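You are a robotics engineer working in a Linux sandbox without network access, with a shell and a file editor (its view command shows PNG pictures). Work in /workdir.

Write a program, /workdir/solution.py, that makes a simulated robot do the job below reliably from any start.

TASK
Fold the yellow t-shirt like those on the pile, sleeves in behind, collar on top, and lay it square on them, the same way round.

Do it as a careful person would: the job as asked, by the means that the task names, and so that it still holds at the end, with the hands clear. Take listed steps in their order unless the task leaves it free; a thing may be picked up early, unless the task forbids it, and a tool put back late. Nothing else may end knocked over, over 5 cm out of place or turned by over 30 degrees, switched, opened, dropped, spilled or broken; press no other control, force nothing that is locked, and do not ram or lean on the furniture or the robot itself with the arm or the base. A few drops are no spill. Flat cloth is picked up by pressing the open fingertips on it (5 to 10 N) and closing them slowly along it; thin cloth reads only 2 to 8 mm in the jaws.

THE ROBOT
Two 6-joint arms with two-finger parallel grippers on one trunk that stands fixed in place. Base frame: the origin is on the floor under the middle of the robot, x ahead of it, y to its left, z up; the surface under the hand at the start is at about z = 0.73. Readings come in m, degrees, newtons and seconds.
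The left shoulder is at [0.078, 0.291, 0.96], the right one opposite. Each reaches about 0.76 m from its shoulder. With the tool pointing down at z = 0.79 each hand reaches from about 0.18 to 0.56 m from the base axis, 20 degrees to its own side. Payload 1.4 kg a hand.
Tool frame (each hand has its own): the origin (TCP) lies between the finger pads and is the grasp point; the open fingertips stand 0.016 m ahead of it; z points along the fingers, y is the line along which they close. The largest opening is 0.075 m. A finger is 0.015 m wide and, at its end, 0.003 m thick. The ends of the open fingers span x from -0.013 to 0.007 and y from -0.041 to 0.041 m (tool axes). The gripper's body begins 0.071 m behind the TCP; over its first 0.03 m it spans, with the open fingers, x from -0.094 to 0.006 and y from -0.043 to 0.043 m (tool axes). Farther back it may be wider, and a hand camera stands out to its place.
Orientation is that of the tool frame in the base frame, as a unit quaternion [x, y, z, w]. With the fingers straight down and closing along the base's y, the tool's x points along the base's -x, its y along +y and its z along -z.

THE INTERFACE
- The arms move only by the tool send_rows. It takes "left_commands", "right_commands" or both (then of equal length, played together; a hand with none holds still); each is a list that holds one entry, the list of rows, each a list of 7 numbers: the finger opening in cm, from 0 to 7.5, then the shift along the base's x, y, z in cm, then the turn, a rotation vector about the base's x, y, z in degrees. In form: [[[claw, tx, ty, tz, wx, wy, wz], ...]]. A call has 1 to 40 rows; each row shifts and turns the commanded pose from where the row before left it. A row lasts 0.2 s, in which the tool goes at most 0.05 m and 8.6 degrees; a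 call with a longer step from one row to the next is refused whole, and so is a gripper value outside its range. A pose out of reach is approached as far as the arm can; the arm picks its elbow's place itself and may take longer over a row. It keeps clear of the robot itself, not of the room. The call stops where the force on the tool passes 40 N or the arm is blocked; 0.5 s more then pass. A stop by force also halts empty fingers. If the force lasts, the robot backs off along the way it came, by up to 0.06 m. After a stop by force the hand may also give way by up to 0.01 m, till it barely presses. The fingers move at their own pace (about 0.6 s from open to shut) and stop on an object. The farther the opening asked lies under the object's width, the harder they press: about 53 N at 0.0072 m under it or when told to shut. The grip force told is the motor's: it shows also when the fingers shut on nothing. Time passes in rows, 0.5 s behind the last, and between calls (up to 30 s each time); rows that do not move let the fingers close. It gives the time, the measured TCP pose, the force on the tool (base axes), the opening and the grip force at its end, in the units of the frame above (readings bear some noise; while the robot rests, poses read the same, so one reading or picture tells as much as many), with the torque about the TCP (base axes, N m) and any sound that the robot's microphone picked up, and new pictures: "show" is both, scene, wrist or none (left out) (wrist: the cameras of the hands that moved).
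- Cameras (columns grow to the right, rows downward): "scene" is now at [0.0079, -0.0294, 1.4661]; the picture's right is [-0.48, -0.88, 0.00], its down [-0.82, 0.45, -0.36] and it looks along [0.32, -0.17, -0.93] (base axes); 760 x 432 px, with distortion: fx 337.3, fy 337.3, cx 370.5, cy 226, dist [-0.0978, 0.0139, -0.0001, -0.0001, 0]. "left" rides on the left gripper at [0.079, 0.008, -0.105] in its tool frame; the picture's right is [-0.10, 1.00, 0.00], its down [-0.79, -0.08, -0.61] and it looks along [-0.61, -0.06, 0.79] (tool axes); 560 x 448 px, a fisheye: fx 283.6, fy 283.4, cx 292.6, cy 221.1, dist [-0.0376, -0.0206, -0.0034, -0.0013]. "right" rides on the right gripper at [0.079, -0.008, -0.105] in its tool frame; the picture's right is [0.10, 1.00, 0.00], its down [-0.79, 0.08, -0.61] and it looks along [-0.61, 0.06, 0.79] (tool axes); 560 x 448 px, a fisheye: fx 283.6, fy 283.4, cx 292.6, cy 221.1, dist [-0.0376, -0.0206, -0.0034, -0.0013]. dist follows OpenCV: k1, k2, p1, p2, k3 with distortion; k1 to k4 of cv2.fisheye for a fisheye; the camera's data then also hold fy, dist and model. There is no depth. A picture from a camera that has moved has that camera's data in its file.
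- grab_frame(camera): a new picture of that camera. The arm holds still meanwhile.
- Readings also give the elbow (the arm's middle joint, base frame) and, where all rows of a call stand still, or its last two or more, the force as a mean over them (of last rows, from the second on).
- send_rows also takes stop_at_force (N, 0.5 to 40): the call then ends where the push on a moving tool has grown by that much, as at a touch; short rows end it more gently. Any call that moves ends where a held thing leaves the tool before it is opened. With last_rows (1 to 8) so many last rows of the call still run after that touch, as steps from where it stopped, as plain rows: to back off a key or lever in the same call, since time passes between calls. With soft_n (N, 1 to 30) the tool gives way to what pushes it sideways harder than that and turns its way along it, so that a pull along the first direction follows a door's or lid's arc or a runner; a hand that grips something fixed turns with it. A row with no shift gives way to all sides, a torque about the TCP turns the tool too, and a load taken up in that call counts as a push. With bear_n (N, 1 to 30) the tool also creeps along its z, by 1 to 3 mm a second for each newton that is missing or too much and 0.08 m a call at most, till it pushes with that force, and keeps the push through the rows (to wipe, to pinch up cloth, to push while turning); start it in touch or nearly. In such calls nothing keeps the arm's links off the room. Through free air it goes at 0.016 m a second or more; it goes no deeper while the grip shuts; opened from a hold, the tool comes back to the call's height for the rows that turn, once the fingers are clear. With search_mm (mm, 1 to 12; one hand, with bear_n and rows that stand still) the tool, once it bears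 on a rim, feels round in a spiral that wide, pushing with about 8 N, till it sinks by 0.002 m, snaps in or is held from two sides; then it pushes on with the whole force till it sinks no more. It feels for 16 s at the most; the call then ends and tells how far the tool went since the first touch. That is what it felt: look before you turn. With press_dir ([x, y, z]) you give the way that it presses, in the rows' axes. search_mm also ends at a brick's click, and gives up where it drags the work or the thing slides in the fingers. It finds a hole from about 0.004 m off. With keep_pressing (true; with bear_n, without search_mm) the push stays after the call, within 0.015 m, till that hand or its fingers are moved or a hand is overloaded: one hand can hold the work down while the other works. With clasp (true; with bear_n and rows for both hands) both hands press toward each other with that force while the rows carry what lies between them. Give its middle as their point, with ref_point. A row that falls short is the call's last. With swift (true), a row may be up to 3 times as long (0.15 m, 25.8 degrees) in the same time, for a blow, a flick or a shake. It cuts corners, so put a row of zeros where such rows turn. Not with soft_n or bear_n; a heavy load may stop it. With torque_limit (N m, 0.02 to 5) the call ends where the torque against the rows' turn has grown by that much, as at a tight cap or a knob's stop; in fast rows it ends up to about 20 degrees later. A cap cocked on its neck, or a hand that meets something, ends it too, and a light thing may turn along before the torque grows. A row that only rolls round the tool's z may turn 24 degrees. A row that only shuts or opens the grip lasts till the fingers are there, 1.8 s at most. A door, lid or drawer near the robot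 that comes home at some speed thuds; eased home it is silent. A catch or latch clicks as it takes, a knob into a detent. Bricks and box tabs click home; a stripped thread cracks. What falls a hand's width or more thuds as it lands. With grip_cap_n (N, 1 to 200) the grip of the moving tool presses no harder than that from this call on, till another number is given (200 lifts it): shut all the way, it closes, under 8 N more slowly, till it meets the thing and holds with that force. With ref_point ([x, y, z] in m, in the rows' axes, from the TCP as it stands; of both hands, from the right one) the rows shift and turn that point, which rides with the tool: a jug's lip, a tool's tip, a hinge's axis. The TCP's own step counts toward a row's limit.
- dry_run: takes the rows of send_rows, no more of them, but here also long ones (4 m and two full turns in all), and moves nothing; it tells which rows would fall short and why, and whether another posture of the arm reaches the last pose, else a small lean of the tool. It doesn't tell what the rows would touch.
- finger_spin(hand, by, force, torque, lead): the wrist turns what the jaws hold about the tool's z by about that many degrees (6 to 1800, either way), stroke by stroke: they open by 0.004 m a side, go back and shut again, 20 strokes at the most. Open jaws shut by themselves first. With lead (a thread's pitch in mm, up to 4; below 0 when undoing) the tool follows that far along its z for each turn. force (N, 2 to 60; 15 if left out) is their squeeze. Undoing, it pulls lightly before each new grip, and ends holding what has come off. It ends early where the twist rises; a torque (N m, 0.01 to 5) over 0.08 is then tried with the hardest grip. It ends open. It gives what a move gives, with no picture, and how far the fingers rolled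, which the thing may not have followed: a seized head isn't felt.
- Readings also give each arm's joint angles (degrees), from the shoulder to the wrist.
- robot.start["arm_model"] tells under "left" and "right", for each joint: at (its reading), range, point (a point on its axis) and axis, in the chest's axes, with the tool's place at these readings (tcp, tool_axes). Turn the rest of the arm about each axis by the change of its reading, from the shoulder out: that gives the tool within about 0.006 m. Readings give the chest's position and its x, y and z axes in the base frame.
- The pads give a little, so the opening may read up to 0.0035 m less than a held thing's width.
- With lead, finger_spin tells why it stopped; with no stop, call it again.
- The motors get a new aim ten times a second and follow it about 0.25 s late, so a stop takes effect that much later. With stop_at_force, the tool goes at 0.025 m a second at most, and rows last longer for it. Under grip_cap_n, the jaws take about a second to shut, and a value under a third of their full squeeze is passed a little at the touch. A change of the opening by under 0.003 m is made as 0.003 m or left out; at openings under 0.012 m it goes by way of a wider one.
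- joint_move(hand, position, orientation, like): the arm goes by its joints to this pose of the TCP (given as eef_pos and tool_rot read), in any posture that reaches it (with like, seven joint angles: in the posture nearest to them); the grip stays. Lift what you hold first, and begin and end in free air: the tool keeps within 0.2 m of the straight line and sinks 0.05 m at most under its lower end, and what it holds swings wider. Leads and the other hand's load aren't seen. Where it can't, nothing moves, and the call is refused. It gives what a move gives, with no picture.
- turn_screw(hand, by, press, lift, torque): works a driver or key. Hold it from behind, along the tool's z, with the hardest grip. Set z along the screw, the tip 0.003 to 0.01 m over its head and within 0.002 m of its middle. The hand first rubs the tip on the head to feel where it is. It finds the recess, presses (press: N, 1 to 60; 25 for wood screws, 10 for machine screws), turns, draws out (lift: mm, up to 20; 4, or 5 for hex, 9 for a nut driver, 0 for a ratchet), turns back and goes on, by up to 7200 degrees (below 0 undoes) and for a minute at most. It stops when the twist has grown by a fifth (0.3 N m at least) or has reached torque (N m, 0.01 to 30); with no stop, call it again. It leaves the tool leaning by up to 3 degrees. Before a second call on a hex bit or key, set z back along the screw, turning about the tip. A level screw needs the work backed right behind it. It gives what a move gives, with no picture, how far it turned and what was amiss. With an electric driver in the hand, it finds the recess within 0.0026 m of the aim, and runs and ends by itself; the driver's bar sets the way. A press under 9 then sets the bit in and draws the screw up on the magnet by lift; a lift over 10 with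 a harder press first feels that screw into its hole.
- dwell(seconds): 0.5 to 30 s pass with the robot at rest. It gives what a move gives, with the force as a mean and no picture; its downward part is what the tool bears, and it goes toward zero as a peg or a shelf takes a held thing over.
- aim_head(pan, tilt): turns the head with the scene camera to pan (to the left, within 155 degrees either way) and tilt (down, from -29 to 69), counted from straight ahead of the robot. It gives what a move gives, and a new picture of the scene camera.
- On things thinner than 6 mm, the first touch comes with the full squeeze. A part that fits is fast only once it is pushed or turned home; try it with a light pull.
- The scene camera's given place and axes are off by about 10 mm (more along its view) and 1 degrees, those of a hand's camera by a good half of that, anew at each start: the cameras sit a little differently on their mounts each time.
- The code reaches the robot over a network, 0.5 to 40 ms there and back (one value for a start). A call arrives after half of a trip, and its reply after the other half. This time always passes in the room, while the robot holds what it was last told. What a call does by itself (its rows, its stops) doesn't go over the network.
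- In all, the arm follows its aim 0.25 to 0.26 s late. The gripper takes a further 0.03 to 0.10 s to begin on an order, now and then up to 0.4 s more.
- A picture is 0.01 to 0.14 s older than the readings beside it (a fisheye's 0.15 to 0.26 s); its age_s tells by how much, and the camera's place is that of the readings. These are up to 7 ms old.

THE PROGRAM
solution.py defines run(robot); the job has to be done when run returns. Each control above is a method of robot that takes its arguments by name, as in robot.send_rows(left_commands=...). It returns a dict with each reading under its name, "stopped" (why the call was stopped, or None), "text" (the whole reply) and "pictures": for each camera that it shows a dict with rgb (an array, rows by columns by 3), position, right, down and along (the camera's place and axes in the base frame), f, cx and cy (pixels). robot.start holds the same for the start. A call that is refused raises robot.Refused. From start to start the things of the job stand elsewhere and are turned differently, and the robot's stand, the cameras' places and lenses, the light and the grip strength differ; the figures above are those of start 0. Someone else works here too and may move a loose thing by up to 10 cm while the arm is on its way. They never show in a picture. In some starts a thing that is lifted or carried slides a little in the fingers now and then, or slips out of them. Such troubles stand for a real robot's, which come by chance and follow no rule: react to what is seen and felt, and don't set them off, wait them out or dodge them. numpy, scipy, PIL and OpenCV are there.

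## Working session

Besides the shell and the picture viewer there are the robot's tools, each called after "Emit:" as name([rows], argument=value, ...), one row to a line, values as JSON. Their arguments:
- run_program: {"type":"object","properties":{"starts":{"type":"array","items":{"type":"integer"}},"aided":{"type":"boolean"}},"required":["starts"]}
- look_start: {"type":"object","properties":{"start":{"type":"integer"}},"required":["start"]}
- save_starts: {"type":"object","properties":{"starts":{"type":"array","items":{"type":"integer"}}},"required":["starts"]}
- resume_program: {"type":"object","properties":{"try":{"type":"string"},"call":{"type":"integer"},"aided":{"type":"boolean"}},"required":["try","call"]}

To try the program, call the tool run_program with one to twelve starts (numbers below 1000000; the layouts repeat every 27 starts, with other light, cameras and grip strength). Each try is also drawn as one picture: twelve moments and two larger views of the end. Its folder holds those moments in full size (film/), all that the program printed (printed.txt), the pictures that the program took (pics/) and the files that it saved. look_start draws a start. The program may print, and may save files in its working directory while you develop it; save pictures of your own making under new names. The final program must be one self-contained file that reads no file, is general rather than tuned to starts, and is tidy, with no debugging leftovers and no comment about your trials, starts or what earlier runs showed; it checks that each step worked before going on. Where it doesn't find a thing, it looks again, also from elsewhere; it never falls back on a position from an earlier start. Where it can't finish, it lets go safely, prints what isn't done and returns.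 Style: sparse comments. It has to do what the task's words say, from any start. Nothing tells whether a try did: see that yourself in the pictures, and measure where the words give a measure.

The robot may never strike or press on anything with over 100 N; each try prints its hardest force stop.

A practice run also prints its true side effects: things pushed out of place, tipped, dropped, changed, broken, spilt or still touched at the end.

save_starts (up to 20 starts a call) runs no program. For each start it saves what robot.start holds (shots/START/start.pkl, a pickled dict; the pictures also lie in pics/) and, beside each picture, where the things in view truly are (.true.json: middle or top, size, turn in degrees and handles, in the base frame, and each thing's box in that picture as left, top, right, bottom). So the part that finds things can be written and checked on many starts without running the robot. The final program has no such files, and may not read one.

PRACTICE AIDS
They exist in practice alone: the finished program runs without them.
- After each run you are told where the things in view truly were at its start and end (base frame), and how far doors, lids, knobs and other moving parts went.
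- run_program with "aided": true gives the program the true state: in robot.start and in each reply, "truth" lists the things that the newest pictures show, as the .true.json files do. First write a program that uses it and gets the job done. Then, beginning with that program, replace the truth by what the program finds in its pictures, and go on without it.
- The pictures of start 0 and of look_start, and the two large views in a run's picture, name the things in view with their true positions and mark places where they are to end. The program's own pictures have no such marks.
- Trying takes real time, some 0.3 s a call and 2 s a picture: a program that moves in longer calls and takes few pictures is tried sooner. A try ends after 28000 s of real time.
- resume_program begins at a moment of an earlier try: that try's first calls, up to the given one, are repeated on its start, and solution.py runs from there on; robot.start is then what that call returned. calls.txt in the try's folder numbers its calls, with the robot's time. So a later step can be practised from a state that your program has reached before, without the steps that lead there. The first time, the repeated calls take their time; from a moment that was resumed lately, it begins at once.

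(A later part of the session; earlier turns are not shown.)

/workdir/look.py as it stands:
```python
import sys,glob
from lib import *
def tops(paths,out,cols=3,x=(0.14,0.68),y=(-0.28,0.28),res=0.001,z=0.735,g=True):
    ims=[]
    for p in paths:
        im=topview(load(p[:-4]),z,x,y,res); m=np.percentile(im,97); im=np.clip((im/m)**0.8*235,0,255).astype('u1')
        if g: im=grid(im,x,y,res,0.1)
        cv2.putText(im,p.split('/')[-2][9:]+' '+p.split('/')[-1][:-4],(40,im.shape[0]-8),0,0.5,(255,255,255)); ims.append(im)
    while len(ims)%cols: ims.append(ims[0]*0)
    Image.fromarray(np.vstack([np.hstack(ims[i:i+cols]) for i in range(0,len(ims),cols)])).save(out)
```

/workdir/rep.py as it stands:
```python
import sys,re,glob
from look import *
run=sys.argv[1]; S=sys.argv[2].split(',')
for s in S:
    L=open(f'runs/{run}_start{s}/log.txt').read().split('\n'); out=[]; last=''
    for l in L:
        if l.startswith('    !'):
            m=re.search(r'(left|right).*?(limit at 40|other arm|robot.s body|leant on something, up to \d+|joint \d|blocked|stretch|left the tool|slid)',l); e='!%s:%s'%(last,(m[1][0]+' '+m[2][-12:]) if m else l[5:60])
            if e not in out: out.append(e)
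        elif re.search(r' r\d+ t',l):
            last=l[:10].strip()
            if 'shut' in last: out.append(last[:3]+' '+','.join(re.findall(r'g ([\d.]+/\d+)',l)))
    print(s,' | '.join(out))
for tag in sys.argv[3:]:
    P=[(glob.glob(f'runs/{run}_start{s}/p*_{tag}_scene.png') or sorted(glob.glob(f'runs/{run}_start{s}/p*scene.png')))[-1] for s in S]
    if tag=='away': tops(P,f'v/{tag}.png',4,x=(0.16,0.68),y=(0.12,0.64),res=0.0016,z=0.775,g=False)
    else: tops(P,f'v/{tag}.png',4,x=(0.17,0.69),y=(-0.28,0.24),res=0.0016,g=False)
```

Emit:
run_program(starts=[10,3,19,8,16,7,20,5,9,18,14,21], aided=true)

```text
start 10: the program ran to its end; ended at 119 s after 37 calls; force stops 5, the hardest at 46 N; side effects: none; picture: runs/022_start10/film.png
truly, at the start (base frame, m): yellow t-shirt middle [0.411, -0.02, 0.732], its own corners (two of the hem, then the upper outer ends) [[0.209, 0.135, 0.732], [0.202, -0.166, 0.732], [0.506, -0.253, 0.733], [0.517, 0.208, 0.733]], the middle of its top edge [0.591, -0.024, 0.732], 100% lying open; checked towel middle [0.256, -0.441, 0.752], its own corners [[0.225, -0.335, 0.731], [0.184, -0.404, 0.731], [0.321, -0.559, 0.731], [0.336, -0.385, 0.737]], 22% lying open; folded yellow t-shirt middle [0.394, 0.407, 0.76], turned -96.0 degrees; folded yellow t-shirt middle [0.388, 0.412, 0.74], turned -99.0 degrees; teal tray middle [0.522, -0.46, 0.742], turned -90.0 degrees
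truly, at the end (base frame, m): yellow t-shirt middle [0.362, -0.017, 0.741], its own corners (two of the hem, then the upper outer ends) [[0.265, 0.096, 0.732], [0.37, -0.107, 0.739], [0.495, -0.089, 0.731], [0.39, 0.179, 0.731]], the middle of its top edge [0.51, -0.032, 0.732], 52% lying open; checked towel middle [0.256, -0.441, 0.752], its own corners [[0.225, -0.335, 0.731], [0.184, -0.404, 0.731], [0.321, -0.559, 0.731], [0.336, -0.385, 0.737]], 22% lying open; folded yellow t-shirt middle [0.394, 0.407, 0.76], turned -96.0 degrees; folded yellow t-shirt middle [0.388, 0.412, 0.74], turned -99.0 degrees; teal tray middle [0.522, -0.46, 0.742], turned -90.0 degrees

start 3: the program ran to its end; ended at 108 s after 30 calls; force stops 0; side effects: none; picture: runs/022_start3/film.png
truly, at the start (base frame, m): yellow t-shirt middle [0.403, -0.061, 0.732], its own corners (two of the hem, then the upper outer ends) [[0.194, 0.084, 0.732], [0.202, -0.217, 0.732], [0.51, -0.288, 0.733], [0.497, 0.172, 0.733]], the middle of its top edge [0.583, -0.056, 0.732], 100% lying open; folded yellow t-shirt middle [0.376, 0.347, 0.76], turned -85.0 degrees; checked towel middle [0.256, -0.441, 0.752], its own corners [[0.225, -0.335, 0.731], [0.184, -0.404, 0.731], [0.321, -0.559, 0.731], [0.336, -0.385, 0.737]], 22% lying open; folded yellow t-shirt middle [0.37, 0.352, 0.74], turned -88.0 degrees; teal tray middle [0.522, -0.46, 0.742], turned -90.0 degrees
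truly, at the end (base frame, m): yellow t-shirt middle [0.334, 0.31, 0.775], its own corners (two of the hem, then the upper outer ends) [[0.391, 0.243, 0.749], [0.27, 0.183, 0.736], [0.377, 0.285, 0.772], [0.395, 0.406, 0.772]], the middle of its top edge [0.463, 0.342, 0.772], 39% lying open; checked towel middle [0.256, -0.441, 0.752], its own corners [[0.225, -0.335, 0.731], [0.184, -0.404, 0.731], [0.321, -0.559, 0.731], [0.336, -0.385, 0.737]], 22% lying open; folded yellow t-shirt middle [0.376, 0.347, 0.76], turned -85.0 degrees; folded yellow t-shirt middle [0.37, 0.352, 0.74], turned -88.0 degrees; teal tray middle [0.522, -0.46, 0.742], turned -90.0 degrees

start 19: the program ran to its end; ended at 104 s after 30 calls; force stops 0; side effects: none; picture: runs/022_start19/film.png
truly, at the start (base frame, m): yellow t-shirt middle [0.409, 0.01, 0.732], its own corners (two of the hem, then the upper outer ends) [[0.198, 0.152, 0.732], [0.21, -0.149, 0.732], [0.519, -0.216, 0.733], [0.501, 0.244, 0.733]], the middle of its top edge [0.589, 0.017, 0.732], 100% lying open; checked towel middle [0.256, -0.441, 0.752], its own corners [[0.225, -0.335, 0.731], [0.184, -0.404, 0.731], [0.321, -0.559, 0.731], [0.336, -0.385, 0.737]], 22% lying open; folded yellow t-shirt middle [0.468, 0.353, 0.76], turned -84.0 degrees; folded yellow t-shirt middle [0.462, 0.359, 0.74], turned -86.0 degrees
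truly, at the end (base frame, m): yellow t-shirt middle [0.455, 0.294, 0.769], its own corners (two of the hem, then the upper outer ends) [[0.351, 0.283, 0.732], [0.375, 0.152, 0.739], [0.47, 0.25, 0.731], [0.516, 0.31, 0.772]], the middle of its top edge [0.568, 0.345, 0.772], 37% lying open; checked towel middle [0.256, -0.441, 0.752], its own corners [[0.225, -0.335, 0.731], [0.184, -0.404, 0.731], [0.321, -0.559, 0.731], [0.336, -0.385, 0.737]], 22% lying open; folded yellow t-shirt middle [0.468, 0.353, 0.76], turned -84.0 degrees; folded yellow t-shirt middle [0.462, 0.359, 0.74], turned -86.0 degrees; teal tray middle [0.522, -0.46, 0.742], turned -90.0 degrees
truly, parts that move: door lever turns from 0 (shut) to 40 (open) degrees: -0 at the start, -0 to -0 on the way, -0 at the end

start 8: the program ran to its end; ended at 128 s after 39 calls; force stops 1, the hardest at 40 N; side effects: none; picture: runs/022_start8/film.png
truly, at the start (base frame, m): yellow t-shirt middle [0.425, 0.026, 0.732], its own corners (two of the hem, then the upper outer ends) [[0.216, 0.171, 0.732], [0.224, -0.13, 0.732], [0.532, -0.201, 0.733], [0.519, 0.259, 0.733]], the middle of its top edge [0.605, 0.031, 0.732], 100% lying open; folded yellow t-shirt middle [0.388, 0.383, 0.76], turned -67.0 degrees; folded yellow t-shirt middle [0.38, 0.389, 0.74], turned -70.0 degrees; checked towel middle [0.256, -0.441, 0.752], its own corners [[0.225, -0.335, 0.731], [0.184, -0.404, 0.731], [0.321, -0.559, 0.731], [0.336, -0.385, 0.737]], 22% lying open; teal tray middle [0.522, -0.46, 0.742], turned -90.0 degrees
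truly, at the end (base frame, m): yellow t-shirt middle [0.366, 0.313, 0.765], its own corners (two of the hem, then the upper outer ends) [[0.415, 0.269, 0.732], [0.239, 0.157, 0.736], [0.422, 0.259, 0.731], [0.407, 0.363, 0.772]], the middle of its top edge [0.476, 0.405, 0.772], 45% lying open; checked towel middle [0.256, -0.441, 0.752], its own corners [[0.225, -0.335, 0.731], [0.184, -0.404, 0.731], [0.321, -0.559, 0.731], [0.336, -0.385, 0.737]], 22% lying open; folded yellow t-shirt middle [0.393, 0.396, 0.76], turned -67.0 degrees; folded yellow t-shirt middle [0.381, 0.393, 0.74], turned -70.0 degrees; teal tray middle [0.522, -0.46, 0.742], turned -90.0 degrees

start 16: the program ran to its end; ended at 110 s after 30 calls; force stops 0; side effects: none; picture: runs/022_start16/film.png
truly, at the start (base frame, m): yellow t-shirt middle [0.466, -0.034, 0.732], its own corners (two of the hem, then the upper outer ends) [[0.271, 0.129, 0.732], [0.251, -0.171, 0.732], [0.551, -0.271, 0.733], [0.582, 0.188, 0.733]], the middle of its top edge [0.646, -0.047, 0.732], 100% lying open; folded yellow t-shirt middle [0.321, 0.321, 0.76], turned -82.0 degrees; folded yellow t-shirt middle [0.314, 0.328, 0.74], turned -85.0 degrees; checked towel middle [0.306, -0.491, 0.752], its own corners [[0.275, -0.385, 0.731], [0.234, -0.454, 0.731], [0.371, -0.609, 0.731], [0.386, -0.435, 0.737]], 22% lying open
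truly, at the end (base frame, m): yellow t-shirt middle [0.296, 0.293, 0.779], its own corners (two of the hem, then the upper outer ends) [[0.316, 0.223, 0.775], [0.254, 0.16, 0.737], [0.356, 0.277, 0.772], [0.299, 0.387, 0.772]], the middle of its top edge [0.385, 0.325, 0.772], 35% lying open; folded yellow t-shirt middle [0.321, 0.321, 0.76], turned -82.0 degrees; folded yellow t-shirt middle [0.314, 0.328, 0.74], turned -85.0 degrees; checked towel middle [0.306, -0.491, 0.752], its own corners [[0.275, -0.385, 0.731], [0.234, -0.454, 0.731], [0.371, -0.609, 0.731], [0.386, -0.435, 0.737]], 22% lying open
truly, parts that move: door lever turns from 0 (shut) to 40 (open) degrees: -0 at the start, -0 to -0 on the way, -0 at the end

start 7: the program ran to its end; ended at 109 s after 30 calls; force stops 0; side effects: none; picture: runs/022_start7/film.png
truly, at the start (base frame, m): yellow t-shirt middle [0.492, -0.072, 0.732], its own corners (two of the hem, then the upper outer ends) [[0.271, 0.054, 0.732], [0.306, -0.245, 0.732], [0.619, -0.289, 0.733], [0.565, 0.169, 0.733]], the middle of its top edge [0.671, -0.051, 0.732], 100% lying open; checked towel middle [0.356, -0.492, 0.752], its own corners [[0.325, -0.385, 0.731], [0.284, -0.454, 0.731], [0.421, -0.609, 0.731], [0.436, -0.435, 0.737]], 22% lying open; folded yellow t-shirt middle [0.512, 0.317, 0.76], turned -104.0 degrees; folded yellow t-shirt middle [0.505, 0.323, 0.74], turned -107.0 degrees
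truly, at the end (base frame, m): yellow t-shirt middle [0.482, 0.301, 0.777], its own corners (two of the hem, then the upper outer ends) [[0.512, 0.22, 0.764], [0.387, 0.18, 0.746], [0.487, 0.254, 0.775], [0.531, 0.364, 0.774]], the middle of its top edge [0.607, 0.29, 0.772], 39% lying open; folded yellow t-shirt middle [0.512, 0.317, 0.76], turned -104.0 degrees; folded yellow t-shirt middle [0.505, 0.323, 0.74], turned -107.0 degrees; checked towel middle [0.356, -0.492, 0.752], its own corners [[0.325, -0.385, 0.731], [0.284, -0.454, 0.731], [0.421, -0.609, 0.731], [0.436, -0.435, 0.737]], 22% lying open
truly, parts that move: door lever turns from 0 (shut) to 40 (open) degrees: -0 at the start, -0 to -0 on the way, -0 at the end

start 20: the program ran to its end; ended at 94 s after 30 calls; force stops 3, the hardest at 48 N; side effects: none; picture: runs/022_start20/film.png
truly, at the start (base frame, m): yellow t-shirt middle [0.406, -0.05, 0.732], its own corners (two of the hem, then the upper outer ends) [[0.213, 0.116, 0.732], [0.19, -0.184, 0.732], [0.489, -0.287, 0.733], [0.524, 0.172, 0.733]], the middle of its top edge [0.585, -0.063, 0.732], 100% lying open; folded yellow t-shirt middle [0.316, 0.335, 0.76], turned -79.0 degrees; folded yellow t-shirt middle [0.309, 0.341, 0.74], turned -81.0 degrees; checked towel middle [0.256, -0.491, 0.752], its own corners [[0.225, -0.385, 0.731], [0.184, -0.454, 0.731], [0.321, -0.609, 0.731], [0.336, -0.435, 0.737]], 22% lying open
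truly, at the end (base frame, m): yellow t-shirt middle [0.283, -0.068, 0.742], its own corners (two of the hem, then the upper outer ends) [[0.224, 0.075, 0.733], [0.298, -0.097, 0.735], [0.364, -0.123, 0.731], [0.314, 0.119, 0.732]], the middle of its top edge [0.424, -0.09, 0.732], 51% lying open; folded yellow t-shirt middle [0.316, 0.335, 0.76], turned -79.0 degrees; folded yellow t-shirt middle [0.309, 0.341, 0.74], turned -81.0 degrees; checked towel middle [0.256, -0.491, 0.752], its own corners [[0.225, -0.385, 0.731], [0.184, -0.454, 0.731], [0.321, -0.609, 0.731], [0.336, -0.435, 0.737]], 22% lying open; teal tray middle [0.522, -0.51, 0.742], turned -90.0 degrees

start 5: the program ran to its end; ended at 108 s after 30 calls; force stops 0; side effects: none; picture: runs/022_start5/film.png
truly, at the start (base frame, m): yellow t-shirt middle [0.382, -0.122, 0.732], its own corners (two of the hem, then the upper outer ends) [[0.17, 0.019, 0.732], [0.184, -0.282, 0.732], [0.493, -0.347, 0.733], [0.472, 0.113, 0.733]], the middle of its top edge [0.562, -0.113, 0.732], 100% lying open; folded yellow t-shirt middle [0.356, 0.284, 0.76], turned -103.0 degrees; folded yellow t-shirt middle [0.349, 0.29, 0.74], turned -106.0 degrees; checked towel middle [0.307, -0.541, 0.752], its own corners [[0.275, -0.435, 0.731], [0.234, -0.504, 0.731], [0.371, -0.658, 0.731], [0.386, -0.485, 0.737]], 22% lying open
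truly, at the end (base frame, m): yellow t-shirt middle [0.333, 0.26, 0.778], its own corners (two of the hem, then the upper outer ends) [[0.395, 0.215, 0.772], [0.237, 0.145, 0.738], [0.358, 0.205, 0.776], [0.397, 0.333, 0.772]], the middle of its top edge [0.457, 0.242, 0.764], 39% lying open; folded yellow t-shirt middle [0.356, 0.284, 0.76], turned -103.0 degrees; folded yellow t-shirt middle [0.349, 0.29, 0.74], turned -106.0 degrees

start 9: the program ran to its end; ended at 104 s after 30 calls; force stops 0; side effects: none; picture: runs/022_start9/film.png
truly, at the start (base frame, m): yellow t-shirt middle [0.455, -0.098, 0.732], its own corners (two of the hem, then the upper outer ends) [[0.229, 0.019, 0.732], [0.275, -0.279, 0.732], [0.59, -0.31, 0.733], [0.519, 0.145, 0.733]], the middle of its top edge [0.633, -0.071, 0.732], 100% lying open; folded yellow t-shirt middle [0.529, 0.25, 0.76], turned -74.0 degrees; folded yellow t-shirt middle [0.521, 0.256, 0.74], turned -77.0 degrees; checked towel middle [0.306, -0.541, 0.752], its own corners [[0.275, -0.435, 0.731], [0.234, -0.504, 0.731], [0.371, -0.659, 0.731], [0.386, -0.485, 0.737]], 22% lying open
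truly, at the end (base frame, m): yellow t-shirt middle [0.501, 0.155, 0.763], its own corners (two of the hem, then the upper outer ends) [[0.491, 0.089, 0.732], [0.447, 0.015, 0.736], [0.556, 0.119, 0.731], [0.591, 0.212, 0.772]], the middle of its top edge [0.631, 0.23, 0.773], 41% lying open; door lever middle [0.039, 0.622, 1.021], turned to -0.0 degrees (shut 0.0, open 40.0); checked towel middle [0.306, -0.541, 0.752], its own corners [[0.275, -0.435, 0.731], [0.234, -0.504, 0.731], [0.371, -0.659, 0.731], [0.386, -0.485, 0.737]], 22% lying open; folded yellow t-shirt middle [0.529, 0.25, 0.76], turned -74.0 degrees; folded yellow t-shirt middle [0.521, 0.256, 0.74], turned -77.0 degrees
truly, parts that move: door lever turns from 0 (shut) to 40 (open) degrees: -0 at the start, -0 to -0 on the way, -0 at the end

start 18: the program ran to its end; ended at 110 s after 30 calls; force stops 1, the hardest at 40 N; side effects: none; picture: runs/022_start18/film.png
truly, at the start (base frame, m): yellow t-shirt middle [0.462, -0.008, 0.732], its own corners (two of the hem, then the upper outer ends) [[0.252, 0.137, 0.732], [0.261, -0.164, 0.732], [0.569, -0.235, 0.733], [0.556, 0.225, 0.733]], the middle of its top edge [0.642, -0.003, 0.732], 100% lying open; folded yellow t-shirt middle [0.346, 0.38, 0.76], turned -74.0 degrees; folded yellow t-shirt middle [0.339, 0.387, 0.74], turned -77.0 degrees; checked towel middle [0.307, -0.441, 0.752], its own corners [[0.275, -0.335, 0.731], [0.234, -0.404, 0.731], [0.371, -0.558, 0.731], [0.386, -0.385, 0.737]], 22% lying open
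truly, at the end (base frame, m): yellow t-shirt middle [0.337, 0.348, 0.777], its own corners (two of the hem, then the upper outer ends) [[0.358, 0.272, 0.754], [0.276, 0.211, 0.739], [0.389, 0.337, 0.771], [0.336, 0.461, 0.772]], the middle of its top edge [0.45, 0.398, 0.77], 38% lying open; checked towel middle [0.307, -0.441, 0.752], its own corners [[0.275, -0.335, 0.731], [0.234, -0.404, 0.731], [0.371, -0.558, 0.731], [0.386, -0.385, 0.737]], 22% lying open; folded yellow t-shirt middle [0.346, 0.38, 0.76], turned -74.0 degrees; folded yellow t-shirt middle [0.339, 0.387, 0.74], turned -77.0 degrees; teal tray middle [0.572, -0.46, 0.742], turned -90.0 degrees
truly, parts that move: door lever turns from 0 (shut) to 40 (open) degrees: -0 at the start, -0 to -0 on the way, -0 at the end

start 14: the program ran to its end; ended at 110 s after 31 calls; force stops 1, the hardest at 40 N; side effects: none; picture: runs/022_start14/film.png
truly, at the start (base frame, m): yellow t-shirt middle [0.385, -0.056, 0.732], its own corners (two of the hem, then the upper outer ends) [[0.176, 0.089, 0.732], [0.184, -0.212, 0.732], [0.492, -0.284, 0.733], [0.48, 0.177, 0.733]], the middle of its top edge [0.565, -0.051, 0.732], 100% lying open; checked towel middle [0.306, -0.441, 0.752], its own corners [[0.275, -0.335, 0.731], [0.234, -0.404, 0.731], [0.371, -0.559, 0.731], [0.386, -0.385, 0.737]], 22% lying open; folded yellow t-shirt middle [0.381, 0.391, 0.76], turned -115.0 degrees; folded yellow t-shirt middle [0.373, 0.398, 0.74], turned -118.0 degrees; teal tray middle [0.572, -0.46, 0.742], turned -90.0 degrees
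truly, at the end (base frame, m): yellow t-shirt middle [0.36, 0.388, 0.779], its own corners (two of the hem, then the upper outer ends) [[0.387, 0.468, 0.781], [0.39, 0.285, 0.74], [0.339, 0.305, 0.748], [0.418, 0.426, 0.771]], the middle of its top edge [0.41, 0.375, 0.773], 32% lying open; checked towel middle [0.306, -0.441, 0.752], its own corners [[0.275, -0.335, 0.731], [0.234, -0.404, 0.731], [0.371, -0.559, 0.731], [0.386, -0.385, 0.737]], 22% lying open; folded yellow t-shirt middle [0.381, 0.391, 0.76], turned -115.0 degrees; folded yellow t-shirt middle [0.373, 0.398, 0.74], turned -118.0 degrees; teal tray middle [0.572, -0.46, 0.742], turned -90.0 degrees

start 21: the program ran to its end; ended at 110 s after 30 calls; force stops 0; side effects: none; picture: runs/022_start21/film.png
truly, at the start (base frame, m): yellow t-shirt middle [0.4, -0.119, 0.732], its own corners (two of the hem, then the upper outer ends) [[0.227, 0.068, 0.732], [0.17, -0.228, 0.733], [0.455, -0.364, 0.733], [0.543, 0.088, 0.733]], the middle of its top edge [0.576, -0.154, 0.732], 100% lying open; folded yellow t-shirt middle [0.376, 0.265, 0.76], turned -63.0 degrees; folded yellow t-shirt middle [0.367, 0.268, 0.74], turned -66.0 degrees; checked towel middle [0.256, -0.541, 0.752], its own corners [[0.225, -0.435, 0.731], [0.184, -0.504, 0.731], [0.321, -0.659, 0.731], [0.336, -0.485, 0.737]], 22% lying open
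truly, at the end (base frame, m): yellow t-shirt middle [0.356, 0.22, 0.773], its own corners (two of the hem, then the upper outer ends) [[0.357, 0.142, 0.739], [0.366, 0.05, 0.741], [0.408, 0.215, 0.772], [0.34, 0.309, 0.772]], the middle of its top edge [0.463, 0.298, 0.772], 43% lying open; door lever middle [-0.011, 0.622, 1.021], turned to -0.0 degrees (shut 0.0, open 40.0); folded yellow t-shirt middle [0.376, 0.264, 0.76], turned -64.0 degrees; folded yellow t-shirt middle [0.367, 0.268, 0.74], turned -66.0 degrees; checked towel middle [0.256, -0.541, 0.752], its own corners [[0.225, -0.435, 0.731], [0.184, -0.504, 0.731], [0.321, -0.659, 0.731], [0.336, -0.485, 0.737]], 22% lying open
truly, parts that move: door lever turns from 0 (shut) to 40 (open) degrees: -0 at the start, -0 to -0 on the way, -0 at the end
```

```bash
cd /workdir && python3 rep.py 022 10,3,19,8,16,7,20,5,9,18,14,21 op2_park op3a_park op3_park away
```

```text
10 !op1f over:r limit at 40 | op1 3.5/14 | op1 1.0/1 | op1 1.4/0 | op1 0.3/0 | !op1 park: stopped in row 3 (right hand): the force on the tool p | !op2f over: stopped in row 11 (right hand): the force on the tool  | op2 39.9/0 | !op2f shut:r limit at 40 | !op2n over:l other arm | !op2n over:r other arm | !op2n over:l blocked | op2 40.3/0 | !op2n shut:l other arm | !op2 down:r limit at 40 | op3 3.8/10,0.0/42 | op3 3.5/9 | op3 4.6/54,3.8/54 | !op4 press:r ng, up to 14 | op4 0.0/41,0.0/41 | !op4 shut:r ng, up to 27 | !op4 up:r ng, up to 22 | !op4 free:l ing, up to 9 | !away:l ing, up to 9
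3 op1 3.3/53 | op1 4.0/10 | op2 3.3/11 | !op2n over:l ng, up to 10 | op2 4.3/19 | op3 4.6/12,4.6/54 | op3 5.9/28,3.6/16 | op4 3.6/54,3.3/53
19 op1 3.2/12 | !op1n over:r ng, up to 16 | !op1n over:r blocked | op1 39.8/0 | !op1n shut:r ng, up to 11 | !op1n shut:r blocked | !op1 down:l ing, up to 7 | op2 3.7/13 | !op2n over:r ing, up to 5 | op2 3.7/14 | !op2 down:l ing, up to 7 | op3 3.2/13,4.3/18 | op3 3.2/12,8.7/31 | op4 4.3/12 | !away:l ng, up to 18 | !away:l blocked
8 op1 1.6/57 | op1 1.5/57 | op1 3.4/12 | op1 0.0/44 | op1 0.0/44 | op1 0.0/44 | !op1 down:r limit at 40 | op2 3.6/7 | !op2n over:r ng, up to 12 | op2 4.7/15 | op3 5.4/14,3.2/8 | op3 2.7/58,2.6/57 | op4 3.2/57
16 op1 3.2/14 | op1 4.1/15 | op2 3.7/15 | op2 4.3/7 | op3 4.4/56,4.1/56 | op3 4.1/56,8.3/39 | op4 5.3/7,3.6/54 | !away:l ng, up to 37 | !away: hardest press of base, trunk or arm so far: 37 N
7 op1 3.2/17 | op1 3.8/18 | op2 3.5/18 | op2 3.5/11 | op3 4.2/20,3.0/10 | op3 7.0/36,6.1/25 | op4 3.5/54,3.5/54 | !away:l ng, up to 14 | !away:l blocked
20 op1 3.7/17 | op1 2.4/13 | !op1 park: stopped in row 7 (right hand): the force on the tool p | !op2f over: stopped in row 10 (right hand): the force on the tool  | op2 39.8/0 | !op2f shut:r limit at 40 | !op2n over:l other arm | op2 40.5/0 | !op2n shut:l other arm | !op2 down:l other arm | op3 3.7/11,3.7/12 | op3 4.1/17,4.8/12 | op4 0.0/42 | !away:l ng, up to 17 | !away:l blocked
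5 op1 3.6/13 | op1 3.6/14 | op2 3.6/7 | op2 4.0/10 | op3 4.0/18,4.0/8 | op3 4.0/8,4.0/12 | op4 3.6/60,3.2/59 | !away:l ng, up to 10 | !away:l blocked
9 op1 3.8/10 | op1 4.6/13 | op2 3.0/7 | op2 4.2/7 | op3 2.7/54,2.7/55 | op3 8.4/31,6.8/24 | op4 3.8/54 | !away:l ng, up to 11 | !away:l blocked
18 op1 2.5/59 | op1 4.0/16 | op2 3.4/10 | op2 3.0/59 | !op2 down:r limit at 40 | op3 3.2/6,4.5/11 | op3 4.5/59,3.9/21 | op4 2.7/59,3.4/60 | !away:l joint 4
14 op1 4.0/14 | op1 2.9/48 | op2 3.2/17 | op2 2.9/11 | op3 3.6/17,4.0/13 | op3 6.5/22,4.3/54 | op4 6.5/10,2.9/54 | !op4 shut:r limit at 40 | op4 6.5/10,2.9/54
21 op1 4.2/6 | op1 4.9/7 | op2 2.4/50 | !op2n over:l ing, up to 4 | op2 4.6/10 | op3 5.5/9,4.1/8 | op3 4.6/50,5.0/10 | op4 3.5/41,3.4/50 | !away:l ng, up to 13
```

```bash
cd /workdir && python3 - <<'E'
from look import *
S='3,19,8,16,7,5,9,18,14,21'.split(',')
P=[glob.glob(f'runs/022_start{s}/p*_{tag}_scene.png')[-1] for tag in ('op2_park','op3a_park','op3_park') for s in S]
tops(P,'v/a.png',10,x=(0.17,0.69),y=(-0.19,0.16),res=0.0018,g=False)
E
grep -h "measure" runs/022_start{3,16,7,5,18}/log.txt | tr '\n' ' '
```

```text
measure [0.171, 0.187] 0.365 measure [0.178] 0.276 measure [0.196] 0.201 measure [0.168, 0.186] 0.36 measure [0.182] 0.248 measure [0.182] 0.229 measure [0.173, 0.183] 0.352 measure [0.177] 0.234 measure [0.182] 0.217     ! stopped in row 13 (left hand): the arm was blocked (forearm on something outside); the commanded pose is now the measured one measure [0.172, 0.188] 0.375 measure [0.188] 0.282 measure [0.198] 0.219     ! stopped in row 11 (left hand): the arm was blocked; the commanded pose is now the measured one     ! stopped in row 19 (right hand): the force on the tool passed its limit at 40 N (the readings are from after the stop); the commanded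 pose is now the measured one measure [0.124, 0.132] 0.356 measure [0.138] 0.251 measure [0.172] 0.229 
```

View /workdir/v/a.png

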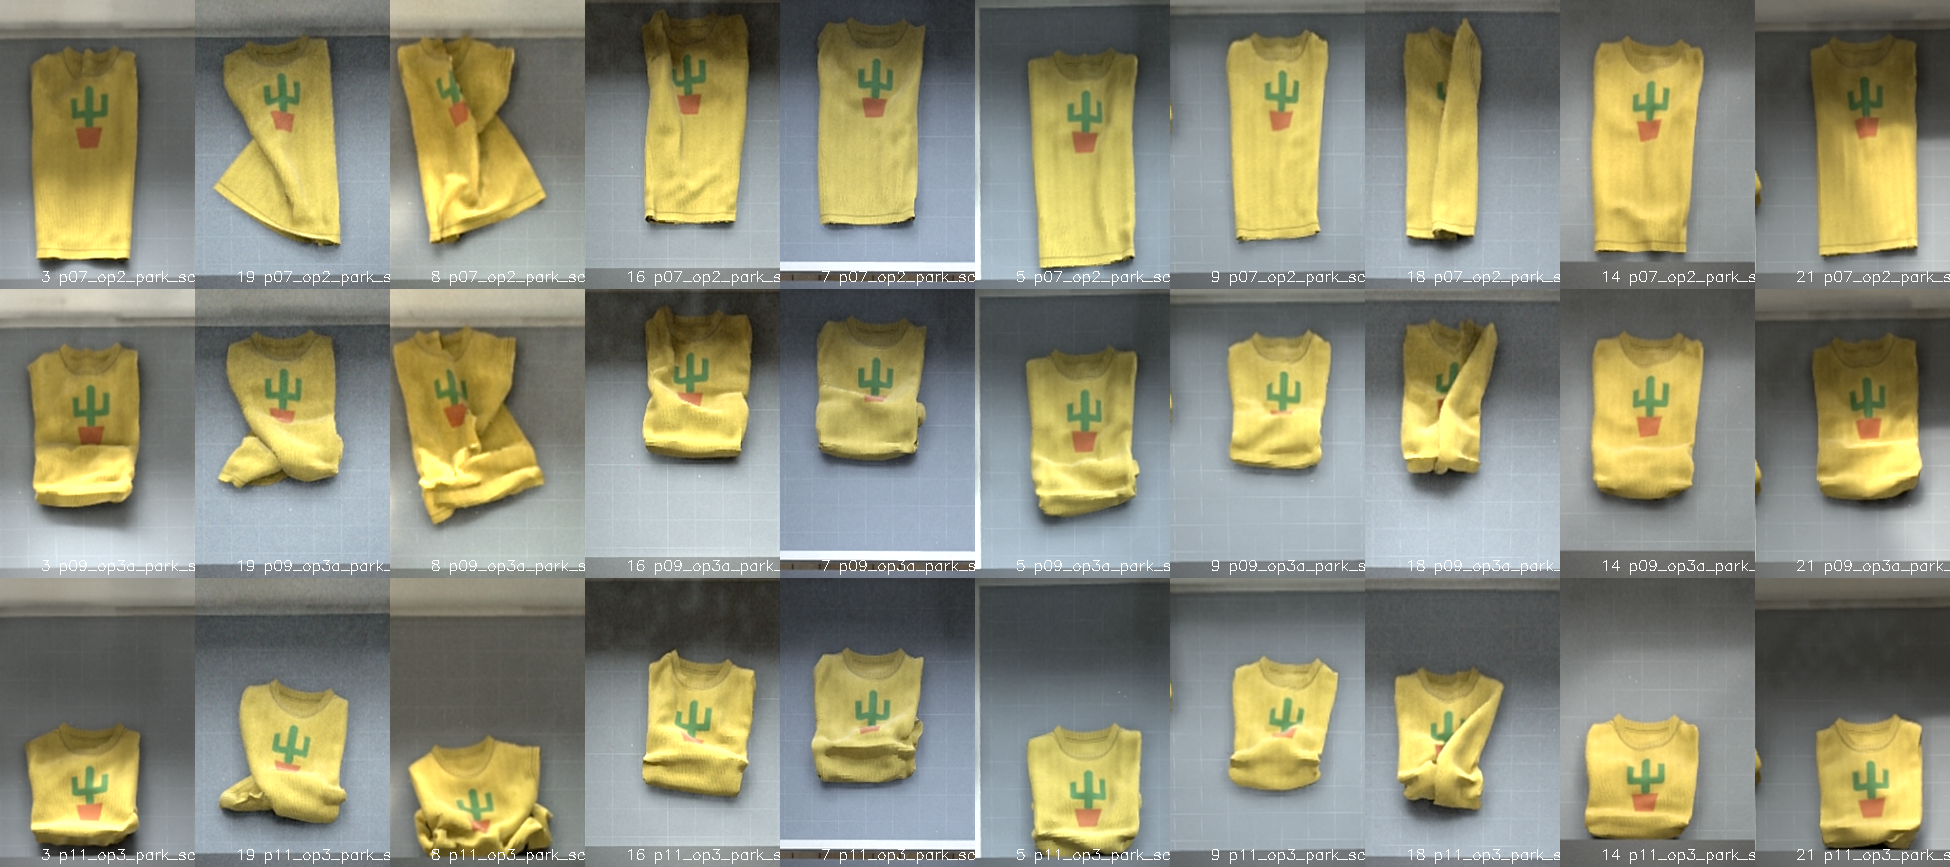

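```bash
cd /workdir && cat > sh2.py <<'E'
import sys,glob
from PIL import Image, ImageDraw
import numpy as np
run=sys.argv[1]; S=sys.argv[2].split(','); ims=[]; sc=0.75 if len(S)>4 else 0.9
for pat in sys.argv[3:]:
    for s in S:
        P=sorted(glob.glob(f'runs/{run}_start{s}/p*{pat}*.png'))
        if not P: ims.append(Image.new('RGB',(9,9))); continue
        p=P[-1]; im=Image.open(p).convert('RGB')
        im=im.crop((60,40,510,400)) if 'scene' in p else im.crop((30,0,530,400))
        im=im.resize((int(500*sc),int(400*sc)),Image.BICUBIC)
        a=np.array(im).astype(float); im=Image.fromarray(np.clip((a/np.percentile(a,97))**0.8*235,0,255).astype('u1'))
        ImageDraw.Draw(im).text((3,3),s+' '+p.split('/')[-1],fill='red'); ims.append(im)
c=len(S); w,h=int(500*sc),int(400*sc); W=Image.new('RGB',(w*c,h*((len(ims)+c-1)//c)))
for i,im in enumerate(ims): W.paste(im,(i%c*w,i//c*h))
W.save('v/a.png')
E
python3 sh2.py 022 3,16,7,14,21 op3_over_left op4_over_left op4_up_left; grep -A1 "op3a park\|op3 park" runs/022_start{3,16,7,14,21}/log.txt | grep "\[\[" | cut -d']' -f6-12
```

```text
 [[0.381, 0.059, 0.739], [0.364, -0.041, 0.734], [0.514, 0.002, 0.735], [0.532, -0.006, 0.731]] [0.583, -0.011, 0.736] 0.776
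 [[0.343, 0.063, 0.741], [0.327, -0.043, 0.734], [0.355, 0.011, 0.735], [0.374, 0.003, 0.731]] [0.42, -0.012, 0.732] 0.779
 [[0.476, -0.011, 0.734], [0.468, -0.088, 0.738], [0.569, -0.078, 0.731], [0.566, -0.041, 0.731]] [0.631, -0.041, 0.732] 0.768
 [[0.393, -0.018, 0.744], [0.357, -0.083, 0.75], [0.46, -0.079, 0.731], [0.467, -0.045, 0.731]] [0.527, -0.056, 0.732] 0.777
 [[0.497, 0.058, 0.734], [0.49, -0.089, 0.732], [0.601, -0.023, 0.731], [0.583, 0.016, 0.731]] [0.653, -0.016, 0.732] 0.773
 [[0.413, 0.058, 0.738], [0.449, -0.08, 0.74], [0.524, -0.019, 0.731], [0.502, 0.022, 0.731]] [0.573, -0.009, 0.732] 0.778
 [[0.38, 0.066, 0.734], [0.334, -0.032, 0.731], [0.511, -0.039, 0.731], [0.506, -0.021, 0.731]] [0.57, -0.014, 0.732] 0.771
 [[0.282, 0.077, 0.744], [0.315, -0.043, 0.732], [0.347, -0.029, 0.731], [0.344, -0.007, 0.731]] [0.404, -0.004, 0.732] 0.774
 [[0.397, 0.022, 0.733], [0.37, -0.09, 0.731], [0.516, -0.02, 0.737], [0.507, -0.032, 0.731]] [0.585, -0.019, 0.738] 0.773
 [[0.33, 0.01, 0.736], [0.294, -0.121, 0.734], [0.349, -0.024, 0.736], [0.34, -0.037, 0.731]] [0.419, -0.028, 0.732] 0.78
```

View /workdir/v/a.png

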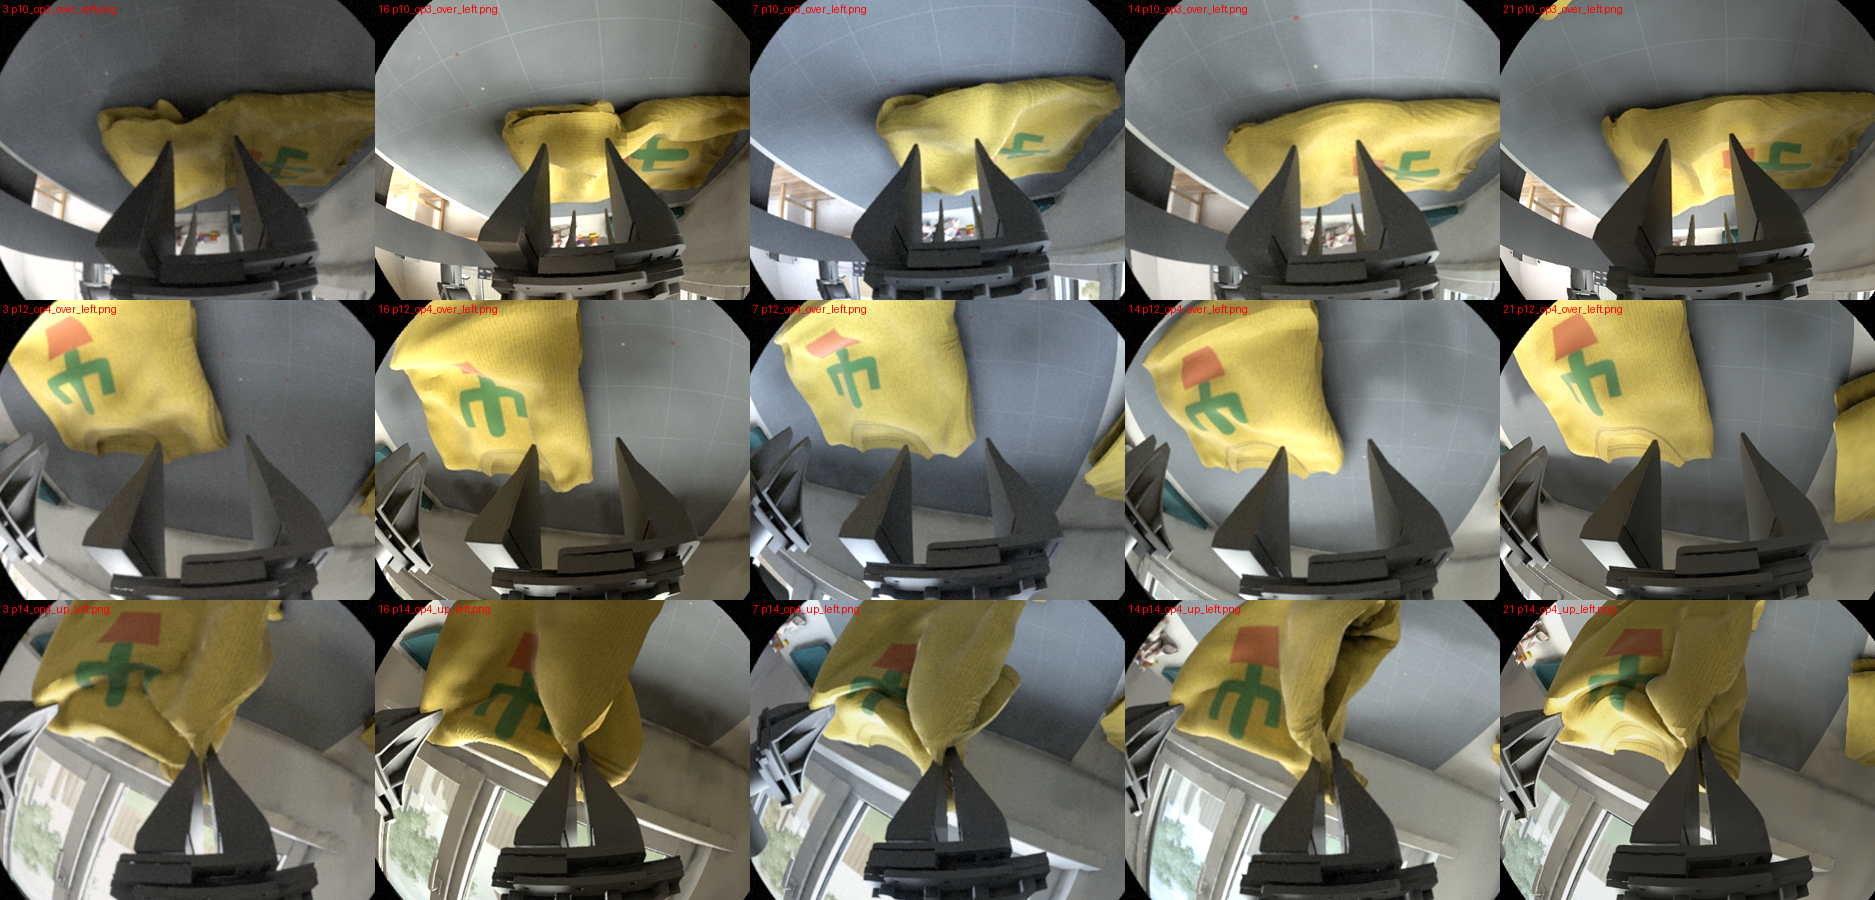

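```bash
cd /workdir && for s in 10 20; do echo == $s; sed -n 3,16p runs/022_start$s/log.txt | grep -v "\[\[" | cut -c1-230 | head -13; done; for s in 19 8; do echo == $s; grep -A2 "^op1n\|^op1 down" runs/022_start$s/log.txt | grep -v "\[\[" | cut -c1-230 | head -9; done; echo == 18;  grep -A1 "^op2" runs/022_start18/log.txt | cut -c1-200 | tail -7
```

```text
== 10
plan [(408, -1, -0.035, -1, 'right', 'right'), (445, 1, 0.0, 0, 'left', 'right')]
op1f over  r22 t8.2 | l 0.239 0.014 0.807 (9 -15 0) e[1 7 2] Fz -1 g 40.3/0 | r 0.545 -0.223 0.806 (2 38 0) e[  -9 -108   56] Fz -0 g 40.3/0
    ! stopped in row 12 (right hand): the force on the tool passed its limit at 40 N (the readings are from after the stop); the commanded pose is now the measured one
op1f shut  r66 t12.3 | r 0.572 -0.109 0.749 (3 47 3) e[47 17 56] Fz 9 g 3.5/14
op1n over  r86 t13.9 | l 0.243 -0.100 0.757 (8 -15 0) e[5 4 7] Fz 1 g 40.3/0 | r 0.556 -0.117 0.754 (2 37 0) e[ 2 -2 10] Fz 1 g 3.5/13
op1n shut  r130 t17.6 | l 0.236 -0.097 0.733 (9 -16 -1) e[ 5 -4 25] Fz 6 g 1.0/1
op1n again r146 t19.1 | l 0.233 -0.101 0.749 (9 -16 0) e[-2  4  0] Fz -1 g 39.9/0
op1n shut  r172 t21.8 | l 0.235 -0.097 0.733 (10 -17 -2) e[  2 -10  33] Fz 11 g 1.4/0
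op1n again r189 t23.6 | l 0.242 -0.104 0.753 (9 -15 0) e[3 0 4] Fz 1 g 39.5/0
op1n shut  r214 t26.3 | l 0.240 -0.096 0.732 (10 -18 -3) e[  4 -14  41] Fz 11 g 0.3/0
op1n again r228 t27.9 | l 0.242 -0.102 0.757 (9 -16 0) e[-1  2  8] Fz 0 g 40.3/0
op1 down   r292 t34.5 | l 0.239 -0.116 0.752 (-1 -13 -4) e[-1  2 10] Fz 1 g 40.3/0 | r 0.571 -0.037 0.838 (9 49 6) e[12 93 96] Fz 22 g 3.2/12
op1 park   r304 t35.8 | l 0.241 -0.120 0.751 (-1 -13 -4) e[ -39 -420 -209] Fz -0 g 30.1/0 | r 0.565 -0.019 0.849 (13 49 7) e[ 285  281 -111] Fz 4 g 19.6/0
== 20
plan [(299, -1, -0.063, -4, 'right', 'right'), (379, 1, 0.0, 0, 'right', 'right')]
op1f over  r24 t9.8 | l 0.238 -0.012 0.806 (4 -14 0) e[0 2 1] Fz 0 g 39.4/0 | r 0.542 -0.153 0.753 (0 33 0) e[-1 -1  3] Fz 1 g 40.1/0
op1f shut  r55 t13.1 | r 0.558 -0.152 0.740 (0 42 1) e[42  9 44] Fz 11 g 3.7/17
op1n over  r74 t14.6 | l 0.244 -0.122 0.754 (4 -14 0) e[6 2 4] Fz 1 g 39.4/0 | r 0.543 -0.154 0.746 (0 34 0) e[-1 -2  2] Fz 0 g 3.4/16
op1n shut  r114 t18.3 | l 0.238 -0.122 0.737 (4 -15 -2) e[ 7 -9 31] Fz 9 g 2.4/13
op1 down   r172 t24.4 | l 0.246 -0.138 0.748 (-3 -12 -4) e[6 1 6] Fz 0 g 2.4/12 | r 0.567 -0.082 0.827 (5 45 5) e[18 86 85] Fz 22 g 3.4/15
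op1 park   r190 t26.4 | l 0.244 -0.133 0.781 (-2 -10 -3) e[ -36 -433 -179] Fz -2 g 30.3/0 | r 0.556 -0.105 0.830 (11 44 2) e[ 276  195 -130] Fz 4 g 29.9/0
    ! stopped in row 7 (right hand): the force on the tool passed its limit at 43 N (the readings are from after the stop); the commanded pose is now the measured one
op2f over  r196 t29.2 | l 0.236 0.113 0.797 (5 -16 0) e[-2 -4 -8] Fz 0 g 40.5/0 | r 0.551 -0.104 0.829 (-5 40 -3) e[  -4 -111   79] Fz 3 g 40.1/0
    ! stopped in row 10 (right hand): the force on the tool passed its limit at 48 N (the readings are from after the stop); the commanded pose is now the measured one
op2f shut  r198 t30.7 | r 0.550 -0.091 0.816 (-2 40 -1) e[ 21 -82 130] Fz -1 g 39.8/0
    ! stopped in row 2 (right hand): the force on the tool passed its limit at 40 N (the readings are from after the stop); the commanded pose is now the measured one
op2n over  r203 t32.2 | l 0.237 0.081 0.782 (5 -15 0) e[-1 74 32] Fz 1 g 40.5/0 | r 0.559 0.004 0.751 (-2 40 0) e[ 4 -3  7] Fz 1 g 0.0/42
== 19
op1n over  r73 t14.2 | l 0.543 0.116 0.730 (-1 33 1) e[ -8   8 -14] Fz -0 g 3.2/11 | r 0.242 0.035 0.773 (-7 -15 0) e[  4 -55  23] Fz -0 g 39.8/0
    ! the right forearm leant on something, up to 16 N
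    ! stopped in row 5 (right hand): the arm was blocked; the commanded pose is now the measured one
op1n shut  r91 t15.7 | r 0.240 0.043 0.762 (-7 -15 0) e[  6 -35  53] Fz -1 g 39.8/0
    ! the right forearm leant on something, up to 11 N
    ! stopped in row 3 (right hand): the arm was blocked; the commanded pose is now the measured one
op1 down   r159 t21.8 | l 0.560 0.121 0.750 (2 36 -2) e[ 4 -2  8] Fz 1 g 3.2/11 | r 0.238 0.105 0.751 (1 -13 3) e[-1  0  9] Fz 1 g 0.0/43
    ! the left forearm leant on something, up to 7 N
op1 park   r175 t26.0 | l 0.282 0.302 0.956 (0 0 0) e[ 2  2 -4] Fz -2 g 30.3/0 | r 0.280 -0.297 0.962 (0 0 0) e[0 3 2] Fz -2 g 29.9/0
== 8
op1n over  r167 t23.8 | l 0.251 -0.062 0.753 (7 -10 0) e[3 3 3] Fz 1 g 39.9/0 | r 0.554 -0.065 0.742 (4 36 0) e[-1 -3 -2] Fz -0 g 3.2/12
op1n shut  r204 t27.8 | l 0.245 -0.054 0.733 (8 -11 0) e[ 4  2 22] Fz 10 g 0.0/44
op1n again r220 t29.3 | l 0.244 -0.065 0.747 (8 -11 0) e[-2  3 -2] Fz 1 g 40.4/0
op1n shut  r245 t32.1 | l 0.243 -0.050 0.733 (8 -12 0) e[ 0  2 29] Fz 12 g 0.0/44
op1n again r261 t33.6 | l 0.248 -0.066 0.751 (8 -11 0) e[-2  1  2] Fz 1 g 40.4/0
op1n shut  r287 t36.4 | l 0.245 -0.050 0.733 (8 -12 0) e[ 0 -4 36] Fz 14 g 0.0/44
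op1n again r307 t37.9 | l 0.253 -0.067 0.753 (8 -11 -1) e[0 0 4] Fz 2 g 40.0/0
op1 down   r355 t43.6 | l 0.242 -0.046 0.774 (0 -5 0) e[-1 41 32] Fz -1 g 40.0/0 | r 0.556 -0.039 0.793 (1 41 1) e[ 2 53 51] Fz -0 g 3.1/10
    ! stopped in row 22 (right hand): the force on the tool passed its limit at 40 N (the readings are from after the stop); the commanded pose is now the measured one
== 18
op2f shut  r250 t37.2 | r 0.615 -0.073 0.736 (-2 45 2) e[39 13 52] Fz 8 g 3.4/10
op2n over  r268 t38.7 | l 0.282 -0.053 0.753 (-2 -7 0) e[2 4 3] Fz 2 g 38.5/0 | r 0.604 -0.077 0.745 (-2 36 0) e[-1 -2  1] Fz 0 g 3.4/10
op2n shut  r306 t42.1 | l 0.279 -0.054 0.735 (-1 -7 -1) e[ 5 -5 24] Fz 9 g 3.0/59
op2 down   r354 t46.9 | l 0.281 0.010 0.812 (-1 -4 -3) e[ 3 75 70] Fz -0 g 3.0/59 | r 0.610 -0.001 0.825 (-3 40 6) e[ 4 82 83] Fz -1 g 3.4/9
    ! stopped in row 19 (right hand): the force on the tool passed its limit at 40 N (the readings are from after the stop); the commanded pose is now the measured one
op2 park   r372 t51.1 | l 0.279 0.299 0.961 (0 0 0) e[-1 -1  1] Fz -0 g 29.7/0 | r 0.286 -0.298 0.960 (0 0 0) e[6 2 0] Fz -0 g 30.4/0
    [[0.27, -0.027, 0.743], [0.644, -0.013, 0.736], [0.628, 0.096, 0.742], [0.268, 0.093, 0.74]] [[0.269, 0.028, 0.731], [0.27, -0.025, 0.732], [0.57, -0.018, 0.731], [0.552, 0.037, 0.731]] [0.629, 0.
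```

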